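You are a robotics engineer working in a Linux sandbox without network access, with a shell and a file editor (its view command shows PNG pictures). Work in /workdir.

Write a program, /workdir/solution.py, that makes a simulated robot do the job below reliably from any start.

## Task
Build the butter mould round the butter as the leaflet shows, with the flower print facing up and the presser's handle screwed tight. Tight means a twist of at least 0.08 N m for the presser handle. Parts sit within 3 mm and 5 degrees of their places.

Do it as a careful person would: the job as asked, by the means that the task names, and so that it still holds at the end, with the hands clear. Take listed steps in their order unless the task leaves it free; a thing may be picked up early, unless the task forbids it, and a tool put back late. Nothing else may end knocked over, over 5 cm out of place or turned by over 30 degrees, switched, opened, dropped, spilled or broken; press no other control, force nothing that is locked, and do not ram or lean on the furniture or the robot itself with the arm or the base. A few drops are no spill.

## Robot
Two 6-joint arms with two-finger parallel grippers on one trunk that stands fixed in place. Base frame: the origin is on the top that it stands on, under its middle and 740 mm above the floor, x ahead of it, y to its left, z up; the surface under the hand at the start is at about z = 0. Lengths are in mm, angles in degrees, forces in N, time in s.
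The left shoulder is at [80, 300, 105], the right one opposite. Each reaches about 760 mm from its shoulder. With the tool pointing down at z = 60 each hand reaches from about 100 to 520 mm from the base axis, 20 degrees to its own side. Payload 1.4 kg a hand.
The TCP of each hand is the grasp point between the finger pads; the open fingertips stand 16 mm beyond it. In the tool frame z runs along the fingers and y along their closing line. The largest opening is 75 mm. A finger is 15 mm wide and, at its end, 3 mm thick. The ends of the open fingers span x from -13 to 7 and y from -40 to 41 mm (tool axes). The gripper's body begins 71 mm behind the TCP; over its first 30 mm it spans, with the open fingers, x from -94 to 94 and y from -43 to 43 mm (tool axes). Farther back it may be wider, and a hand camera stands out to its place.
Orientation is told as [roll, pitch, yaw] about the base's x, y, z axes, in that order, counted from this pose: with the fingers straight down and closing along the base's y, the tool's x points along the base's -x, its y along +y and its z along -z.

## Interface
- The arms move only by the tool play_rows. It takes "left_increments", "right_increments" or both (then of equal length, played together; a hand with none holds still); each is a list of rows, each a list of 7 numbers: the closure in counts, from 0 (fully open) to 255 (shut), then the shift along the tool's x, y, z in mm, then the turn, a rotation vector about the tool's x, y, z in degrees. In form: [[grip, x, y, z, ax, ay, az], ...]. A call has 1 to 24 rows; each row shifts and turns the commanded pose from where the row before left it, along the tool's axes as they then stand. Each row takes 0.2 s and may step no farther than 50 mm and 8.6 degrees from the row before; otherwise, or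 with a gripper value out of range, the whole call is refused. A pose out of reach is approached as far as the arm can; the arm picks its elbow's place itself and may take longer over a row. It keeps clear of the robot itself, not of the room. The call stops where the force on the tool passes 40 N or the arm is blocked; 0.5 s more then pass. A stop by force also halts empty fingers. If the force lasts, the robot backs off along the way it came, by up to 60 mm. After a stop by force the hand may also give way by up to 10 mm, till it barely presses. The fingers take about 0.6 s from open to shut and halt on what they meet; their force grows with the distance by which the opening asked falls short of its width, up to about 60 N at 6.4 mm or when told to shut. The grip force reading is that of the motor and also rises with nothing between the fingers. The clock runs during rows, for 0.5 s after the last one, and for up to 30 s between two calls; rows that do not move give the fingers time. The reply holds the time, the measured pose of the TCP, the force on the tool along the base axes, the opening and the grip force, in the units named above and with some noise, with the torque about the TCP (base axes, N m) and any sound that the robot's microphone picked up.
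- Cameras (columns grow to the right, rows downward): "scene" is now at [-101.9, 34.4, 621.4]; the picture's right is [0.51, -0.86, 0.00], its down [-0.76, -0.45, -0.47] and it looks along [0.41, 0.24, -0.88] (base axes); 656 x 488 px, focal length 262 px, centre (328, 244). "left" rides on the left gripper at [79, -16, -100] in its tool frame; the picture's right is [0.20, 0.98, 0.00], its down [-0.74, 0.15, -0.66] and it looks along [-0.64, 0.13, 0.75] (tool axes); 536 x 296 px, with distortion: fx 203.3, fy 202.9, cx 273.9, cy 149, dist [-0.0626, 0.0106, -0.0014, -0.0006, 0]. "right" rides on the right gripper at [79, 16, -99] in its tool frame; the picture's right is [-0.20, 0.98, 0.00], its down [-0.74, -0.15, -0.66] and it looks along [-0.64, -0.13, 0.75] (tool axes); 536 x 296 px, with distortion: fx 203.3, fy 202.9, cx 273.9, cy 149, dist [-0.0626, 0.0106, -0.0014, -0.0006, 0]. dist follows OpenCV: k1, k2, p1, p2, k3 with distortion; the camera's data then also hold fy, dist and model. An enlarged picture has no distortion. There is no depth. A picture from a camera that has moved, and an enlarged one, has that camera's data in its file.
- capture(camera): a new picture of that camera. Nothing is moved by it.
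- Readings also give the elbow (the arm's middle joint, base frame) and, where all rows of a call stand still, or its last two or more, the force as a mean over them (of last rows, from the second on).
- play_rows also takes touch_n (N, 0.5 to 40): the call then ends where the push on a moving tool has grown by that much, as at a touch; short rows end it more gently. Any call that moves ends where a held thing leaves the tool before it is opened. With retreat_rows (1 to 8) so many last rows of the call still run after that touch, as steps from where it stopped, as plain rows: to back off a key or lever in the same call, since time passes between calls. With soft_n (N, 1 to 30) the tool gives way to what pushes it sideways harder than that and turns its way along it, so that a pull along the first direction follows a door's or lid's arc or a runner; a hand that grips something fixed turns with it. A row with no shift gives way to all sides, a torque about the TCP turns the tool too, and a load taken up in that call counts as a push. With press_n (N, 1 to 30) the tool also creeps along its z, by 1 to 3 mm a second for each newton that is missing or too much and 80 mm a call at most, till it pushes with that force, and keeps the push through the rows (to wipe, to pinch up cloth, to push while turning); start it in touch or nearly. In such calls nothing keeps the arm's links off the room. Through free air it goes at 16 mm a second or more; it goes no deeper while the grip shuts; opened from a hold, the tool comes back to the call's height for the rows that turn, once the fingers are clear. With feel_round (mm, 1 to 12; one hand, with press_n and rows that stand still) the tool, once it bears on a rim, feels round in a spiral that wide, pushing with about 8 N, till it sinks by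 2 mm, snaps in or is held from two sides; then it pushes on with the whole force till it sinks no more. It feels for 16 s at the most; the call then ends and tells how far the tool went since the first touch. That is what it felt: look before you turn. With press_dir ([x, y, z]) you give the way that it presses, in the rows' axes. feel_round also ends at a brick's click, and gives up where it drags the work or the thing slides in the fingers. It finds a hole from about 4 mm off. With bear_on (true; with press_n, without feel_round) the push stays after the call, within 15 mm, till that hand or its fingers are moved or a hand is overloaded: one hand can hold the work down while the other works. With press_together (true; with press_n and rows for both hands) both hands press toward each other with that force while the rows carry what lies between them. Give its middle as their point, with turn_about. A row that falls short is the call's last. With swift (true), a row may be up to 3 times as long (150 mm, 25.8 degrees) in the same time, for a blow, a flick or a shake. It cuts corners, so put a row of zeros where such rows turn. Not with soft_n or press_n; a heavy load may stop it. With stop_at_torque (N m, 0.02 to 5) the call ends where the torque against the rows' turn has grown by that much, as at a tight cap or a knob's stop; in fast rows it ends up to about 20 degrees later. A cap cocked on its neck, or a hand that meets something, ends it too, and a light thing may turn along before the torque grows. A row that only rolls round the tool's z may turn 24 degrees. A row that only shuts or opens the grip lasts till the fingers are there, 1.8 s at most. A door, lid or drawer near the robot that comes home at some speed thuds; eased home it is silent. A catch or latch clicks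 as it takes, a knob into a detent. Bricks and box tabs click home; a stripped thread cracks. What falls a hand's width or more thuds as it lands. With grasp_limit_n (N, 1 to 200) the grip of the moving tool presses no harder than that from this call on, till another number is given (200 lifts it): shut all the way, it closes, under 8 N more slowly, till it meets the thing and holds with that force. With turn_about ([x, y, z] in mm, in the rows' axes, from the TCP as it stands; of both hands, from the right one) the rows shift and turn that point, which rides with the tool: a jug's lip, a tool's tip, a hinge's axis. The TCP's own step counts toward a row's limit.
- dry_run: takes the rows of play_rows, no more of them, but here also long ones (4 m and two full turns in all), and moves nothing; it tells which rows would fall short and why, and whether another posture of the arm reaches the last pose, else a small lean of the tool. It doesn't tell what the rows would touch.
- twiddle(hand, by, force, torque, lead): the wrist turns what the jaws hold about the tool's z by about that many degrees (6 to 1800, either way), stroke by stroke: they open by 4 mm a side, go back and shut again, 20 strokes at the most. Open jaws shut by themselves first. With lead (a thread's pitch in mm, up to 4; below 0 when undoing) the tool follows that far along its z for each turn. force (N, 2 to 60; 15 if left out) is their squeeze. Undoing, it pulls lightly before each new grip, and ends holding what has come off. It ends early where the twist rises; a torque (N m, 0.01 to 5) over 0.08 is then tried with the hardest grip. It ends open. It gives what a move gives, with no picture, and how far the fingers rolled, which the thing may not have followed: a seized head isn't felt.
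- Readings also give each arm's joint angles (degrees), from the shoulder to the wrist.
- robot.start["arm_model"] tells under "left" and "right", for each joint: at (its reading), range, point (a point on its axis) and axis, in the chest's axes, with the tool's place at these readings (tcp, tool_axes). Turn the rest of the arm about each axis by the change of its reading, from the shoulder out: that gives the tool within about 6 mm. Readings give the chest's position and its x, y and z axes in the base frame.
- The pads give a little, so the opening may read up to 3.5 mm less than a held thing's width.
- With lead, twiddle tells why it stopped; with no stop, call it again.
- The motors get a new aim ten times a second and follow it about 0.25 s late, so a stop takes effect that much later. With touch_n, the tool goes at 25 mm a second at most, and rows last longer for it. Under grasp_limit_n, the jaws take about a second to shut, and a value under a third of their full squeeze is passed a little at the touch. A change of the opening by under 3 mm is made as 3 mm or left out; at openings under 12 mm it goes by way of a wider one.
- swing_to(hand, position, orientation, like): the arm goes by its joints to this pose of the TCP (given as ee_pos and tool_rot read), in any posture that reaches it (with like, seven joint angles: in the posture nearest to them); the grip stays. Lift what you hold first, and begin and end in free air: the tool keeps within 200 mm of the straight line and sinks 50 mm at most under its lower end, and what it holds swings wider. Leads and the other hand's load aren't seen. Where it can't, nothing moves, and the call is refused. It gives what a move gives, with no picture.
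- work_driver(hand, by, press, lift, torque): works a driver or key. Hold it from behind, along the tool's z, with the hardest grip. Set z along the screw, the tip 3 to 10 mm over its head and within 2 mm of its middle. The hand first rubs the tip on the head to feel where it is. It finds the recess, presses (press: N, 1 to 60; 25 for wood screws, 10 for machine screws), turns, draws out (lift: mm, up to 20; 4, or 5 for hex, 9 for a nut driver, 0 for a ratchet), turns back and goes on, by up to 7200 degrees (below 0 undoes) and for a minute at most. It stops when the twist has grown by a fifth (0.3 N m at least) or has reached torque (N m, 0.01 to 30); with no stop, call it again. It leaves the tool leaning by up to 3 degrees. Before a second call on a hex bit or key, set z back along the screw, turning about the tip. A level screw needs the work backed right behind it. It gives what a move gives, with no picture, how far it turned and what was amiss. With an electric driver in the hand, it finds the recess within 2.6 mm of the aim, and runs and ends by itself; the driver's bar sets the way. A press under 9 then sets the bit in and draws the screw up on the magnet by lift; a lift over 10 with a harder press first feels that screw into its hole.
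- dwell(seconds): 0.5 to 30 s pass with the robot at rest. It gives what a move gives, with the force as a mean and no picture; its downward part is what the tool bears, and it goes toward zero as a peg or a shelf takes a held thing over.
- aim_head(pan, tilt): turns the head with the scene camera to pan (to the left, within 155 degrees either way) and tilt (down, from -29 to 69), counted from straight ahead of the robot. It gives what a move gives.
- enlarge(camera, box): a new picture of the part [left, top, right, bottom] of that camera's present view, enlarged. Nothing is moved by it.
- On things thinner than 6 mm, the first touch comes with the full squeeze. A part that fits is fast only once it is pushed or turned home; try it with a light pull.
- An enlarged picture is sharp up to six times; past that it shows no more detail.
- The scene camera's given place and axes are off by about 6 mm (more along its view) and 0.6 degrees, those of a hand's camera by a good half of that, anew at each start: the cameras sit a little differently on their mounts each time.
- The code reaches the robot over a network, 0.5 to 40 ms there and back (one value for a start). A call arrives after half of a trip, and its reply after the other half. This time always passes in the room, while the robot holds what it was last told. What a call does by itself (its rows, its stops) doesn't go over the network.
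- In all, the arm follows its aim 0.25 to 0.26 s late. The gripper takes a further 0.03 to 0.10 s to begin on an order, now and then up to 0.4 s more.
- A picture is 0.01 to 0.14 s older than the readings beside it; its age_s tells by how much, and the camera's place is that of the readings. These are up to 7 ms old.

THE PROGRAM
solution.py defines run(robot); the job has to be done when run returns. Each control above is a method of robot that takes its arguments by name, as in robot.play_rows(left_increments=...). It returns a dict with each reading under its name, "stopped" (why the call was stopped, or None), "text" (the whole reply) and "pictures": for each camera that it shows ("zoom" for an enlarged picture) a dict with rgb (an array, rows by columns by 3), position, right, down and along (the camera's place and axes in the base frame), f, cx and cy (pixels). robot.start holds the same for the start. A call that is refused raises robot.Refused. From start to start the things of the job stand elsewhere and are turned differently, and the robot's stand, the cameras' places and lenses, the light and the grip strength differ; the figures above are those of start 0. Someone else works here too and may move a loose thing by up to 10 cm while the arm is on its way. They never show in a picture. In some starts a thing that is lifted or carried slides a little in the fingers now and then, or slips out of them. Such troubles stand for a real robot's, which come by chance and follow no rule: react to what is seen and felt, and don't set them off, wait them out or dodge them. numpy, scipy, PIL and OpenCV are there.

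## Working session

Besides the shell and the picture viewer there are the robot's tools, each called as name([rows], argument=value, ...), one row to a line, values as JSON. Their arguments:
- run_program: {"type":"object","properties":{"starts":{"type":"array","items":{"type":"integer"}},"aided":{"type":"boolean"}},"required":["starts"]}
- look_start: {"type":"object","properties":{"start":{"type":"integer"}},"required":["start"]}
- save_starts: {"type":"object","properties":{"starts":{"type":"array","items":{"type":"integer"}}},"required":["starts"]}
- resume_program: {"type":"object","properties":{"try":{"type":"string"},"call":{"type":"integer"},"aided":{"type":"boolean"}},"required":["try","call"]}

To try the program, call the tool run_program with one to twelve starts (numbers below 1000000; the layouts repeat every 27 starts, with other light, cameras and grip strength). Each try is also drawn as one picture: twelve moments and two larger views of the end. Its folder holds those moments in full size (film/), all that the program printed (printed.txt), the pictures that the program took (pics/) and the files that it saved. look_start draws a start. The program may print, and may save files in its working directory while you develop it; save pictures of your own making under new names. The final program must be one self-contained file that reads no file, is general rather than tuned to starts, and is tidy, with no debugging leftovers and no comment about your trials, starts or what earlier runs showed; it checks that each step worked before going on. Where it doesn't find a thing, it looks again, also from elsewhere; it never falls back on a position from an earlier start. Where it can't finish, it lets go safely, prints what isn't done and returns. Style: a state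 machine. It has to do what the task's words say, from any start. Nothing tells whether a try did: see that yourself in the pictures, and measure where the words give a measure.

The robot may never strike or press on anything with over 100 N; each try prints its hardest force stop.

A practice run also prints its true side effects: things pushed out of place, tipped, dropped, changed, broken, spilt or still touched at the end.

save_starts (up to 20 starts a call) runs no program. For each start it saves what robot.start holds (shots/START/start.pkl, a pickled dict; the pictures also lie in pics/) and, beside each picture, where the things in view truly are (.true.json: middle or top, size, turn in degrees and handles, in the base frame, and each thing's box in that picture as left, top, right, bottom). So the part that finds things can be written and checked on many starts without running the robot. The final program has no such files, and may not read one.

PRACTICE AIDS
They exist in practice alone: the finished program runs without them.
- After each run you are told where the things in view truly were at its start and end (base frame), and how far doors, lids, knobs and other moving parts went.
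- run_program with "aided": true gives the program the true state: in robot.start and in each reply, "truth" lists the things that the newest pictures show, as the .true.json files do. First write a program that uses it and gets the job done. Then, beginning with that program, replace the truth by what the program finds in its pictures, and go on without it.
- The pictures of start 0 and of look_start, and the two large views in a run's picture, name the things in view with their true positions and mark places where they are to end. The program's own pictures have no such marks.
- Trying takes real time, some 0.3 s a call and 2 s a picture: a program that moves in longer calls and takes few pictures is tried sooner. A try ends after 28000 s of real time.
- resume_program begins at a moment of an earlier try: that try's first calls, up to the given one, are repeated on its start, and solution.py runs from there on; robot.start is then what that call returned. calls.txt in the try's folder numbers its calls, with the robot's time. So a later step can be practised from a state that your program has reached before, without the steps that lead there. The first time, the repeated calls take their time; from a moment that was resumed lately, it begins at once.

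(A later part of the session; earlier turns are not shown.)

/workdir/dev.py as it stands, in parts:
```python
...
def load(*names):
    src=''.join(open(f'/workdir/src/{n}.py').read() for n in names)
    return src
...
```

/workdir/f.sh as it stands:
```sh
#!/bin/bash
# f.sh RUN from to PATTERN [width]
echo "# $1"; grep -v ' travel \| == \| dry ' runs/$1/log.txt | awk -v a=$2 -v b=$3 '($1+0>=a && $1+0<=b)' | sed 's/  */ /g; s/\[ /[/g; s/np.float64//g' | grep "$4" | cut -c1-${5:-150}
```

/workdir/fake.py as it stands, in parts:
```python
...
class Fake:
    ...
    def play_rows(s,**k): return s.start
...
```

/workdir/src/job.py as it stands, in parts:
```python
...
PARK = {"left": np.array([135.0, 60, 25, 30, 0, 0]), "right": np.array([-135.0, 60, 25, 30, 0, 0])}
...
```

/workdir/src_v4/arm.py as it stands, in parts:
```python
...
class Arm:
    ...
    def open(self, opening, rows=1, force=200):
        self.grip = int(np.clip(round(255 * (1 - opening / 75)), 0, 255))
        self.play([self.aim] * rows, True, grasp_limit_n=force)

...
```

```bash
cd /workdir && for x in "38 82" "60 421" "40 805"; do set -- $x; grep ' travel \|STOPPED\| == ' runs/030_start$1/log.txt | awk -v n=$2 '$1>=n-3 && $1<=n+6' | sed 's/  */ /g' | cut -c1-150 | head -7; done; grep -m1 '^ *82[ .:]' runs/030_start38/calls.txt | cut -c1-600; ./f.sh 030_start60 20 446 'LEG\|SETB\|TRUTH.*base\|true_up' 100
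```

```text
 82 74 STOPPED reach , approached as far as the arm can: row 2 (row 2: joint 4 at its end (1 is at the shoulder); short by 10.0 mm and 0.0 degrees) ri
 82 74 == recover plate
 83 77 == survey plate
 83 77 travel right [-135. 60. 25. 30. 0. 0.] 2
 418 191 == release butter
 421 194 STOPPED reach , approached as far as the arm can: row 2 (row 2: joint 4 at its end (1 is at the shoulder); short by 10.0 mm and 0.0 degrees) 
 421 194 == recover butter
 422 196 == survey butter
 422 196 travel left [135. 60. 25. 30. 0. 0.] 3
 804 907 == choose handle
 804 907 == finish handle
 804 907 travel right [-135. 60. 25. 30. 0. 0.] 2
 805 912 STOPPED reach , approached as far as the arm can: row 21 (row 21: the arm can't take that pose from this posture; short by 11.0 mm and 1.0 de
 805 912 == recover handle
 806 914 == survey handle
 806 914 travel right [-135. 60. 25. 30. 0. 0.] 1
82 74.4 s play_rows
# 030_start60
 163 28 LEG plate right None lean 5.00 [-0.87 0. 19.01] 6.26 [165. 45. 0.]
 166 43 true_up ['butter', 'plate', 'presser', 'handle'] 0.71 105 2.18 [15.3 10.4 12.24 0.65 -2.17 0
 166 43 LEG plate left plate lean -10.00 [-19.26 0. 19.3 ] 3.15 [391.87 300.39 27.98]
 281 53 LEG plate right None lean 5.00 [-0.87 0. 19.01] 5.50 [165. 45. 0.]
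 314 93 LEG plate left plate lean 5.00 [-0.87 0. 19.01] 0.57 [392.48 300.28 27.98]
 316 104 LEG plate left plate lean 5.00 [-0.87 0. 19.01] 0.17 [392.48 300.28 27.98]
 317 105 LEG plate left plate lean 5.00 [-0.87 0. 19.01] 0.17 [392.48 300.28 27.98]
 319 106 LEG plate left plate lean 5.00 [-0.87 0. 19.01] 0.17 [392.48 300.28 27.98]
 322 114 true_up ['base', 'rack', 'handle'] 0.74 380 1.33 [-9.95 -2.89 10.56 -2.17 3.3 -1.36]
 323 114 LEG plate left plate lean 0.00 [-0. 0. 18.5] 0.15 [392.42 300.18 28. ]
 368 146 LEG butter left butter lean -5.00 [18.87 0. 32.46] 4.09 [392.69 300.42 39.91]
 380 161 TRUTH base(413,345,18 y-17 t0) plate(413,344,34 y164 t0) butter(386,267,78 y4 t54) side(365
 381 161 SETBACK the base has been moved
 382 164 LEG butter left butter lean -4.53 [-18.92 0. 33.38] 2.10 [412. 347.4 39.94]
 419 192 TRUTH base(413,345,18 y-16 t0) plate(413,345,34 y164 t0) butter(408,342,64 y-17 t0)
 421 194 SETBACK the left arm stopped: out of reach
 435 204 LEG butter left butter lean 10.00 [-1.74 0. 32.89] 0.22 [413.23 346.93 39.99]
```

```bash
cd /workdir && ./f.sh 030_start60 377 420 'TRUTH\|MISHAP\|watch \[' 110 | head -14; python3 - <<'E'
import pickle
s=pickle.load(open('/workdir/shots/0/start.pkl','rb')); m=s['arm_model']['left']
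print([j['range'] for j in (m['joints'] if 'joints' in m else m)])
E
cat > solution.py <<'E'
import numpy as np
def run(robot):
    def go(rows):
        r=robot.play_rows(left_increments=rows); print(r['left_ee_pos'],r['left_joint angles'],r['stopped'],r['text'].split('\n')[0][:260] if 'reach' in r['text'] else '')
    go([[0,0,0,-10,0,0,0]]*2)
    go([[0,0,0,-20,0,0,0]]*6)
    go([[0,0,0,20,0,0,0]]*3)
    go([[0,0,0,-20,0,0,0]]*1)
E
```

```text
# 030_start60
 377 155 TRUTH butter(181,218,24 y-60 t0)
 378 156 TRUTH butter(182,219,24 y-60 t0)
 379 157 TRUTH butter(182,217,34 y-60 t12)
 380 161 TRUTH base(413,345,18 y-17 t0) plate(413,344,34 y164 t0) butter(386,267,78 y4 t54) side(365,533,46 y-
 382 164 TRUTH butter(405,294,114 y-11 t64)
 383 165 TRUTH butter(424,350,89 y-18 t34)
 384 165 TRUTH butter(424,350,89 y-18 t33)
 385 167 TRUTH butter(411,353,65 y-17 t1)
 388 167 MISHAP butter [0.34 0.52 0.41] [-1.16 -0.1 -8.96 0.06 3.01 -0.15]
 388 167 watch [2.29 -8.77 -0.07 -1.09 2.36 -0.67] in hand [-0.02 0.08 8.03 0.05 -3.01 0.16]
 389 170 TRUTH butter(412,349,65 y-17 t1)
 390 171 TRUTH butter(414,346,65 y-17 t1)
 391 172 TRUTH butter(415,345,66 y-16 t2)Traceback (most recent call last):
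  File "<stdin>", line 3, in <module>
TypeError: string indices must be integers, not 'str'
```

run_program(starts=[0], aided=true)

```text
start 0: the program ran to its end; ended at 4 s after 4 calls; force stops 0; side effects: none; picture: runs/031_start0/film.png
truly, at the start (base frame, mm): butter mould base middle [431.0, 371.0, 18.0], turned -9.0 degrees; flower print plate middle [83.0, 105.0, 6.0], turned -102.0 degrees; chilled butter block middle [480.0, 195.0, 24.0], turned -103.0 degrees; grooved side board middle [220.0, 466.0, 46.0], turned -122.0 degrees; end board middle [118.0, 475.0, 42.0], turned -32.0 degrees; clamping yoke middle [367.0, 770.0, 21.0], turned 70.0 degrees; grooved side board middle [181.0, 490.0, 46.0], turned -122.0 degrees; end board middle [167.0, 554.0, 42.0], turned -32.0 degrees; clamping yoke middle [242.0, 655.0, 21.0], turned -59.0 degrees; presser plate middle [168.0, -52.0, 15.0], turned 24.0 degrees; presser handle middle [343.0, -37.0, 17.0], turned -58.0 degrees; milk setting bowl middle [538.0, -160.0, 42.0], turned -94.0 degrees; butter saucer middle [311.0, 88.0, 6.0], turned -94.0 degrees; leaflet middle [682.0, 300.0, 133.0], turned -94.0 degrees; board rack middle [181.0, 490.0, 11.0], turned -122.0 degrees
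truly, at the end (base frame, mm): butter mould base middle [431.0, 371.0, 18.0], turned -9.0 degrees; flower print plate middle [83.0, 105.0, 6.0], turned -102.0 degrees; chilled butter block middle [480.0, 195.0, 24.0], turned -103.0 degrees; grooved side board middle [220.0, 466.0, 46.0], turned -122.0 degrees; end board middle [118.0, 475.0, 42.0], turned -32.0 degrees; clamping yoke middle [367.0, 770.0, 21.0], turned 70.0 degrees; grooved side board middle [181.0, 490.0, 46.0], turned -122.0 degrees; end board middle [167.0, 554.0, 42.0], turned -32.0 degrees; clamping yoke middle [242.0, 655.0, 21.0], turned -59.0 degrees; presser plate middle [168.0, -52.0, 15.0], turned 24.0 degrees; presser handle middle [343.0, -37.0, 17.0], turned -58.0 degrees; milk setting bowl middle [538.0, -160.0, 42.0], turned -94.0 degrees; butter saucer middle [311.0, 88.0, 6.0], turned -94.0 degrees; leaflet middle [682.0, 300.0, 133.0], turned -94.0 degrees; board rack middle [181.0, 490.0, 11.0], turned -122.0 degrees
[399.5, 294.9, 119.6] [0.6, 25.6, 0.0, 74.5, 80.5, 89.6, 0.7] None 
[425.3, 296.5, 145.9] [0.3, 25.7, 0.0, 67.4, 80.6, 89.6, 0.6] None time_s: 1.9
[398.4, 296.0, 90.4] [0.4, 25.6, 0.0, 81.2, 74.1, 89.6, 0.6] None 
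[396.4, 296.4, 104.7] [0.3, 25.6, 0.0, 78.0, 77.8, 89.6, 0.6] None
```

```bash
cd /workdir
cat > solution.py <<'E'
import numpy as np
def run(robot):
    m=robot.start['arm_model']['left']; print({k:v.get('range') for k,v in m.items() if isinstance(v,dict)} or str(m)[:600])
    def show(r): print(r['left_ee_pos'],r['left_tool_rot'],r['time_s'],r['stopped'],r['text'].split('reach')[1][:200] if 'reach' in r['text'] else ''); return r
    def go(rows): return show(robot.play_rows(left_increments=rows))
    r=go([[0,0,0,-20,0,0,0]]*6)
    r=show(robot.swing_to(hand='left',position=r['left_ee_pos'],orientation=r['left_tool_rot'],like=r['left_joint angles']))
    go([[0,0,0,20,0,0,0]]*3)
E
```

```text
(no output)
```

run_program(starts=[0], aided=true)

```text
start 0: the program ran to its end; ended at 3 s after 3 calls; force stops 0; side effects: none; picture: runs/032_start0/film.png
truly, at the start (base frame, mm): butter mould base middle [431.0, 371.0, 18.0], turned -9.0 degrees; flower print plate middle [83.0, 105.0, 6.0], turned -102.0 degrees; chilled butter block middle [480.0, 195.0, 24.0], turned -103.0 degrees; grooved side board middle [220.0, 466.0, 46.0], turned -122.0 degrees; end board middle [118.0, 475.0, 42.0], turned -32.0 degrees; clamping yoke middle [367.0, 770.0, 21.0], turned 70.0 degrees; grooved side board middle [181.0, 490.0, 46.0], turned -122.0 degrees; end board middle [167.0, 554.0, 42.0], turned -32.0 degrees; clamping yoke middle [242.0, 655.0, 21.0], turned -59.0 degrees; presser plate middle [168.0, -52.0, 15.0], turned 24.0 degrees; presser handle middle [343.0, -37.0, 17.0], turned -58.0 degrees; milk setting bowl middle [538.0, -160.0, 42.0], turned -94.0 degrees; butter saucer middle [311.0, 88.0, 6.0], turned -94.0 degrees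; leaflet middle [682.0, 300.0, 133.0], turned -94.0 degrees; board rack middle [181.0, 490.0, 11.0], turned -122.0 degrees
truly, at the end (base frame, mm): butter mould base middle [431.0, 371.0, 18.0], turned -9.0 degrees; flower print plate middle [83.0, 105.0, 6.0], turned -102.0 degrees; chilled butter block middle [480.0, 195.0, 24.0], turned -103.0 degrees; grooved side board middle [220.0, 466.0, 46.0], turned -122.0 degrees; end board middle [118.0, 475.0, 42.0], turned -32.0 degrees; clamping yoke middle [367.0, 770.0, 21.0], turned 70.0 degrees; grooved side board middle [181.0, 490.0, 46.0], turned -122.0 degrees; end board middle [167.0, 554.0, 42.0], turned -32.0 degrees; clamping yoke middle [242.0, 655.0, 21.0], turned -59.0 degrees; presser plate middle [168.0, -52.0, 15.0], turned 24.0 degrees; presser handle middle [343.0, -37.0, 17.0], turned -58.0 degrees; milk setting bowl middle [538.0, -160.0, 42.0], turned -94.0 degrees; leaflet middle [682.0, 300.0, 133.0], turned -94.0 degrees; butter saucer middle [311.0, 88.0, 6.0], turned -94.0 degrees; board rack middle [181.0, 490.0, 11.0], turned -122.0 degrees
{'at': [0.43, 25.51, 0.0, 78.75, 76.77, 89.58, 0.63], 'range': [[-148.0, 173.0], [-88.0, 118.0], [0.0, 0.0], [2.0, 175.0], [-88.0, 88.0], [2.0, 178.0], [-118.0, 118.0]], 'point': [[60.0, 300.0, -40.9], [80.0, 299.8, 0.0], [80.0, 299.8, 0.0], [193.7, 299.0, 238.3], [445.9, 297.1, 236.1], [484.1, 296.8, 161.4], [443.9, 296.9, 126.8]], 'axis': [[0.0, 0.0, -1.0], [0.0074, 1.0, 0.0], [0.0, 0.0, 0.0], [0.0074, 1.0, 0.0], [0.0074, 1.0, 0.0], [0.9998, -0.0074, -0.018], [0.0181, 0.0071, 0.9998]], 'slides': [False, False, False, False, False, False, False], 'tcp': [397.6, 295.8, -3.4], 'tool_axes': [[-0
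[427.3, 296.1, 146.3] [-0.5, -6.6, 0.3] 1.1 None , approached as far as the arm can: row 3 (row 3: joint 4 at its end (1 is at the shoulder); short by 12.0 mm and 0.0 degrees)
right_ee_pos: [396.3, -294.6, 118.6]
right_tool_rot: [0.6, 2.1, 0.1]
righ
[429.3, 295.5, 146.7] [-0.5, -7.2, 0.2] 1.9 None 
[435.6, 294.5, 93.3] [-0.5, -7.3, 0.2] 3.0 None
```

```bash
cd /workdir && wc -l src/* && cat build.py && cat src/head.py src/kin.py src/shape.py
```

```text
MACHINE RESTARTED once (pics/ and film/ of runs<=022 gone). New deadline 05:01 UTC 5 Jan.
022 findings: butter crushed by grasp_limit closing (use position control instead); note_slid accepted wild fits at low support; check too strict; side boards knocked out (27, 32).
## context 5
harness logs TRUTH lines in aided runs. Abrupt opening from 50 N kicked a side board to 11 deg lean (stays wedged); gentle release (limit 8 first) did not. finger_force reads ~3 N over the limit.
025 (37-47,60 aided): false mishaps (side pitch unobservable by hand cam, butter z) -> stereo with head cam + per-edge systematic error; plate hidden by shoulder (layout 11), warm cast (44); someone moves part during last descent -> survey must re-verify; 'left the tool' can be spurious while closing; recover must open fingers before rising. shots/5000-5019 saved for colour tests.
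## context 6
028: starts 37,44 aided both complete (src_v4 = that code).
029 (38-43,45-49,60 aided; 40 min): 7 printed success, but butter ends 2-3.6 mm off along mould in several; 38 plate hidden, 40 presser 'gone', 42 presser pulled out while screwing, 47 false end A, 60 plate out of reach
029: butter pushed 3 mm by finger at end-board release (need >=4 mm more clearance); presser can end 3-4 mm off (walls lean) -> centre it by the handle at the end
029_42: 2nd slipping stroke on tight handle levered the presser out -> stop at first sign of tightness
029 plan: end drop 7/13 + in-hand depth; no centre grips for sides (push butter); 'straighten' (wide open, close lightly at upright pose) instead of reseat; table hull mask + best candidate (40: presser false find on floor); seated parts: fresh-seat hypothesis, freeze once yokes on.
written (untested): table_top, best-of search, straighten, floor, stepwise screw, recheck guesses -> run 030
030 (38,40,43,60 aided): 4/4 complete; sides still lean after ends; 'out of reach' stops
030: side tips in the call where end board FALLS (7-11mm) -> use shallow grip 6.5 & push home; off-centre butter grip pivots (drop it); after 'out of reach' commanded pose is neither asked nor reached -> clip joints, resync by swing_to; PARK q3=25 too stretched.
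   119 src/arm.py
    49 src/explore_lib.py
   265 src/eyes.py
   120 src/find.py
    86 src/harness.py
     5 src/head.py
   504 src/job.py
   116 src/kin.py
    85 src/parts.py
   286 src/plan.py
   181 src/shape.py
   194 src/vision.py
   147 src/world.py
    40 src/x1.py
    40 src/x2.py
    22 src/x3.py
  2259 total
import sys,re,os
# build.py final | dev [checkpoint [state [extra.py]]]
src=''.join(open(f'/workdir/src/{n}.py').read() for n in 'head kin shape vision find parts arm world eyes plan job'.split())
a=sys.argv[1:]+[None]*4
if a[0]=='final':
    src=''.join(l for l in src.splitlines(True) if not re.match(r'\s*(trace|show|mark)\(',l))
else:
    src+=open('/workdir/src/harness.py').read()+f"RESUME={a[1] and a[1]!='-' and os.path.abspath(a[1])!r}\nENTER={(a[2] if a[2]!='-' else None)!r}\n"+(open(a[3]).read() if a[3] else '')
open('/workdir/solution.py','w').write(src); compile(src,'solution.py','exec'); print(len(src.splitlines()),'lines')
import itertools
import re
from collections import namedtuple

import cv2
import numpy as np
from scipy.spatial.transform import Rotation

UP = np.array([0.0, 0.0, 1.0])


def pose(rot=None, pos=(0, 0, 0)):
    T = np.eye(4)
    if rot is not None:
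        T[:3, :3] = rot
    T[:3, 3] = pos
    return T


def shift(x=0.0, y=0.0, z=0.0):
    return pose(None, (x, y, z))


def turn(axis, degrees):
    c, s = np.cos(np.radians(degrees)), np.sin(np.radians(degrees))
    i, j = {"x": (1, 2), "y": (2, 0), "z": (0, 1)}[axis]
    T = np.zeros(np.shape(degrees) + (4, 4)) + np.eye(4)
    T[..., i, i], T[..., i, j], T[..., j, i], T[..., j, j] = c, -s, s, c
    return T


def flat(x, y, yaw, z=0.0):
    return shift(x, y, z) @ turn("z", yaw)


def inv(T):
    return pose(T[:3, :3].T, -T[:3, :3].T @ T[:3, 3])


def apply(T, points):
    points = np.asarray(points, float)
    if T.ndim == 2:
        return points @ T[:3, :3].T + T[:3, 3]
    return points @ np.swapaxes(T[..., :3, :3], -1, -2) + T[..., None, :3, 3]


def rotvec(T):
    return np.degrees(Rotation.from_matrix(T[:3, :3]).as_rotvec())


def twist(v):
    return pose(Rotation.from_rotvec(np.radians(v[3:6])).as_matrix(), v[:3])


def untwist(T):
    return np.r_[T[:3, 3], rotvec(T)]


def yaw_of(T):
    return np.degrees(np.arctan2(T[1, 0], T[0, 0]))


def wrap(angle, period=360.0):
    return (angle + period / 2) % period - period / 2


def blend(A, B, t):
    return A @ twist(untwist(inv(A) @ B) * t)


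DOWN = turn("y", 180)
MOUNT = {"left": np.array([60.0, 300.0, 105.0]), "right": np.array([60.0, -300.0, 105.0])}
MAST = turn("y", -15)
SHOULDER, UPPER, FORE, BEND, LINK = 20.0, 264.0, 252.24, 13.76, 74.0
CRANK = np.array([44.0, 0.0, 166.3])
LOW = np.array([-140.0, -88.0, 22.0, -88.0, -80.0, -118.0])
HIGH = np.array([140.0, 118.0, 165.0, 88.0, 80.0, 118.0])


def frames(side, q):
    """Frames of upper arm, forearm, wrist link and tool, for one or many sets of joint angles."""
    q = np.moveaxis(np.asarray(q, float), -1, 0)
    upper = pose(None, MOUNT[side]) @ turn("z", q[0]) @ shift(SHOULDER) @ turn("y", q[1])
    fore = upper @ shift(z=UPPER) @ turn("y", q[2] - BEND)
    link = fore @ shift(z=FORE) @ turn("y", q[3] + BEND)
    tool = link @ shift(z=LINK) @ turn("x", -q[4]) @ turn("z", q[5]) @ shift(*CRANK)
    return upper, fore, link, tool


def forward(side, q):
    return frames(side, q)[-1]


def inverse(side, T):
    """Joint angles for one or many tool poses; beyond the arm's length the elbow comes out past its stop."""
    R = T[..., :3, :3]
    w = T[..., :3, 3] - R @ CRANK - MOUNT[side]
    heading = np.arctan2(w[..., 1], w[..., 0])
    R = turn("z", -np.degrees(heading))[..., :3, :3] @ R
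    swing = np.arcsin(np.clip(R[..., 1, 2], -1, 1))
    pitch = np.arctan2(R[..., 0, 2], R[..., 2, 2]) % (2 * np.pi)
    r = np.hypot(w[..., 0], w[..., 1]) - SHOULDER - LINK * np.sin(pitch)
    z = w[..., 2] - LINK * np.cos(pitch)
    c = np.clip((r * r + z * z - UPPER ** 2 - FORE ** 2) / (2 * UPPER * FORE), -1, 1)
    elbow = np.arccos(c)
    lift = np.arctan2(r, z) - np.arctan2(FORE * np.sin(elbow), UPPER + FORE * c)
    normal = R[..., 0, :] * np.cos(pitch)[..., None] - R[..., 2, :] * np.sin(pitch)[..., None]
    roll = np.arctan2(-normal[..., 1], normal[..., 0])
    q = np.degrees(np.stack([heading, lift, elbow, pitch - lift - elbow, swing, roll], -1))
    return q + [0, 0, BEND, -BEND, 0, 0]


def leeway(q, daring=0.0):
    """Degrees to the nearest end of a joint's useful range, or to where the hand may fold back on to the upper arm."""
    fold = 166 + daring - 11 * np.cos(np.radians(q[..., 5])) - 0.35 * q[..., 3] - q[..., 2]
    return np.minimum(np.minimum(q - LOW, HIGH - q).min(-1), fold)


def tool_pose(reply, side):
    rot = Rotation.from_euler("xyz", reply[side + "_tool_rot"], degrees=True).as_matrix()
    return pose(rot @ DOWN[:3, :3], reply[side + "_ee_pos"])


# ---------------------------------------------------------------- shapes

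COLOURS = {"table": (78, 80, 92), "hand": (62, 64, 76), "base": (182, 125, 88), "pale": (222, 180, 132),
           "dark": (120, 76, 58), "butter": (232, 220, 125), "brass": (150, 112, 30), "white": (220, 220, 228),
           "hollow": (72, 48, 34)}
COLOUR_AXES = np.array([[0.33, 0.45, 0.22], [0.6, 0.0, -0.6], [-0.45, 0.9, -0.45]], np.float32)


def tint_of(rgb):
    """Brightness, and two measures of hue that a shadow hardly changes."""
    tint = np.asarray(rgb, np.float32) @ COLOUR_AXES.T
    tint[..., 1:] *= 170 / (tint[..., :1] + 30)
    return tint


TINT = {name: tint_of(rgb) for name, rgb in COLOURS.items()}


def box_planes(b):
    """Six planes (normal, offset) of the box x0, x1, y0, y1, z0, z1."""
    normals = np.repeat(np.eye(3), 2, axis=0) * np.tile([-1, 1], 3)[:, None]
    return np.c_[normals, np.asarray(b, float) * np.tile([-1, 1], 3)]


def prism_planes(bottom, top):
    """Six planes of a convex solid between two quadrilaterals."""
    bottom, top = np.array(bottom, float), np.array(top, float)
    corners = np.r_[bottom, top]
    faces = [bottom, top] + [corners[[i, (i + 1) % 4, (i + 1) % 4 + 4, i + 4]] for i in range(4)]
    planes = []
    for face in faces:
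        n = np.cross(face[2] - face[0], face[3] - face[1])
        n *= np.sign(n @ (face.mean(0) - corners.mean(0))) / np.linalg.norm(n)
        planes.append([*n, (face @ n).mean()])
    return np.array(planes)


class Shape:
    """Convex solids that hide what lies behind them, and the edges that a camera may see."""

    def __init__(self):
        self.planes, self.tints = np.zeros((0, 6, 4)), np.zeros((0, 3))
        self.edges = np.zeros((0, 4, 3))
        self.creased, self.contrast = np.zeros(0, bool), np.zeros((0, 3))
        self.hollows = np.zeros((0, 6, 4))

    def solid(self, planes, colour):
        self.planes = np.r_[self.planes, [planes]]
        self.tints = np.r_[self.tints, [TINT[colour]]]
        return self

    def lines(self, edges, creased=True, contrast=(0, 0, 0)):
        """Each edge is its two ends and the normals of the two faces that meet in it."""
        edges = np.array(edges, float).reshape(-1, 4, 3)
        self.edges = np.r_[self.edges, edges]
        self.creased = np.r_[self.creased, np.broadcast_to(creased, len(edges))]
        self.contrast = np.r_[self.contrast, np.broadcast_to(contrast, (len(edges), 3))]
        return self

    def block(self, colour, box, cuts=(), hollows=(), bevel=0.2):
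        """A box less some other boxes; the hollows among those lie in shadow."""
        cuts = [*cuts, *hollows]
        grid = [np.unique(np.clip([b[2 * a + k] for b in [box, *cuts] for k in (0, 1)], box[2 * a], box[2 * a + 1]))
                for a in range(3)]
        mid = np.stack(np.meshgrid(*[(g[1:] + g[:-1]) / 2 for g in grid], indexing="ij"), -1)
        full = np.ones(mid.shape[:3], bool)
        for c in cuts:
            full &= ~((mid > c[0::2]) & (mid < c[1::2])).all(-1)
        left = full.copy()
        while left.any():
            lo = np.argwhere(left)[0]
            hi = lo + 1
            for a in range(3):
                while hi[a] < full.shape[a] and full[tuple(map(slice, lo, hi + np.eye(3, dtype=int)[a]))].all():
                    hi[a] += 1
            left[tuple(map(slice, lo, hi))] = False
            self.solid(box_planes([grid[a][k] for a in range(3) for k in (lo[a], hi[a])]), colour)
        padded = np.pad(full, 1)
        for a in range(3):
            b, c = (a + 1) % 3, (a + 2) % 3
            cells = padded.transpose(a, b, c)
            for j, k in np.ndindex(len(grid[b]), len(grid[c])):
                round_edge = cells[:, j:j + 2, k:k + 2].reshape(-1, 4)
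                kind = np.where(round_edge.sum(1) == 1, round_edge.argmax(1), -1)
                changes = np.flatnonzero(np.diff(kind))
                for i0, i1 in zip(changes, changes[1:]):
                    if kind[i1] >= 0:
                        edge = np.zeros((4, 3))
                        edge[2, b], edge[3, c] = 1 - 2 * (kind[i1] // 2), 1 - 2 * (kind[i1] % 2)
                        edge[:2, a], edge[:2, b], edge[:2, c] = grid[a][[i0, i1]], grid[b][j], grid[c][k]
                        edge[:2] -= bevel * (edge[2] + edge[3])
                        self.lines(edge)
        for h in hollows:
            self.hollows = np.r_[self.hollows, [box_planes(np.array(h) + np.tile([-0.1, 0.1], 3))]]
        return self

    def rounded(self, colour, box, radius):
        """A box whose edges are rounded off, so that only its outline is sharp."""
        core = Shape().block(colour, np.array(box) + np.tile([radius, -radius], 3), bevel=0)
        for a, b, n1, n2 in core.edges:
            arc = [np.cos(t) * n1 + np.sin(t) * n2 for t in np.linspace(0, np.pi / 2, 9)]
            self.lines([[a + radius * arc[k], b + radius * arc[k], arc[k - 1], arc[k + 1]] for k in (1, 3, 5, 7)], False)
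        return self.solid(box_planes(np.array(box) + np.tile([0.3, -0.3], 3) * radius), colour)

    def lathe(self, colour, profile, at=(0, 0), facets=24):
        """A body turned about z, from (radius, height) points that run upward."""
        profile = np.array(profile, float)
        step = np.diff(profile, axis=0)
        slope = np.c_[step[:, 1], -step[:, 0]] / np.linalg.norm(step, axis=1)[:, None]
        slope = np.r_[[[0, -1]], slope, [[0, 1]]]

        def spun(v, k, origin=(0, 0)):
            a = 2 * np.pi * k / facets
            return [origin[0] + v[0] * np.cos(a), origin[1] + v[0] * np.sin(a), v[1]]

        rings = [[spun(p, k, at), spun(p, k + 1, at), spun(slope[i], k + 0.5), spun(slope[i + 1], k + 0.5)]
                 for i, p in enumerate(profile) for k in range(facets) if slope[i, 1] < slope[i + 1, 1]]
        ribs = [[spun(profile[i], k, at), spun(profile[i + 1], k, at), spun(slope[i + 1], k - 0.5),
                 spun(slope[i + 1], k + 0.5)] for i in range(len(step)) for k in range(facets)]
        self.lines(rings + ribs, False)
        for (r0, z0), (r1, z1) in zip(profile, profile[1:]):
            for phase in (0, 1, 2):
                ends = [[spun((1.03 * r, z), facets * (k + phase / 3) / 4, at) for k in range(4)]
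                        for r, z in ((r0, z0), (r1, z1))]
                self.solid(prism_planes(*ends), colour)
        return self

    def prism(self, colour, bottom, top, outlined=True):
        """A convex solid between two quadrilaterals, of which only the flanks' outline is looked for."""
        planes = prism_planes(bottom, top)
        if outlined:
            self.lines([[bottom[i], top[i], planes[2 + i, :3], planes[2 + (i - 1) % 4, :3]] for i in range(4)], False)
        return self.solid(planes, colour)

    def marking(self, outline, z, inside, outside):
        """A patch of another colour on an upward face; its outline runs anticlockwise."""
        points = np.c_[outline, np.full(len(outline), z)]
        return self.lines([[a, b, UP, UP] for a, b in zip(points, np.roll(points, -1, 0))],
                          True, TINT[inside] - TINT[outside])

    def moved(self, T):
        out = Shape()
        out.__dict__.update(self.__dict__)
        for name in ("planes", "hollows"):
            normals = getattr(self, name)[..., :3] @ T[:3, :3].T
            setattr(out, name, np.concatenate([normals, (getattr(self, name)[..., 3] + normals @ T[:3, 3])[..., None]], -1))
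        out.edges = self.edges @ T[:3, :3].T
        out.edges[:, :2] += T[:3, 3]
        return out

    @staticmethod
    def joined(shapes):
        out = Shape()
        for name, empty in list(out.__dict__.items()):
            setattr(out, name, np.concatenate([empty] + [getattr(s, name) for s in shapes]))
        return out

    def cast(self, origin, rays):
        """For each ray: how many of its lengths to the first solid, and the colour to expect there."""
        if not len(self.planes):
            return np.full(len(rays), np.inf), np.tile(TINT["table"], (len(rays), 1))
        normals = self.planes[..., :3]
        rate = (rays @ normals.reshape(-1, 3).T).reshape(len(rays), -1, 6)
        rate[rate == 0] = 1e-12
        t = (self.planes[..., 3] - normals @ origin) / rate
        enter = np.where(rate < 0, t, -np.inf).max(2)
        leave = np.where(rate > 0, t, np.inf).min(2)
        enter[(enter > leave) | (enter < 0)] = np.inf
        first, reach = enter.argmin(1), enter.min(1)
        tint = np.where(np.isfinite(reach)[:, None], self.tints[first], TINT["table"])
        spots = origin + rays * np.minimum(reach, 1e3)[:, None]
        for h in self.hollows:
            tint[(spots @ h[:, :3].T < h[:, 3]).all(1)] = TINT["hollow"]
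        return reach, tint


def circle(x, y, radius, corners=16):
    a = np.arange(corners) * 2 * np.pi / corners
    return np.c_[x + radius * np.cos(a), y + radius * np.sin(a)]
```

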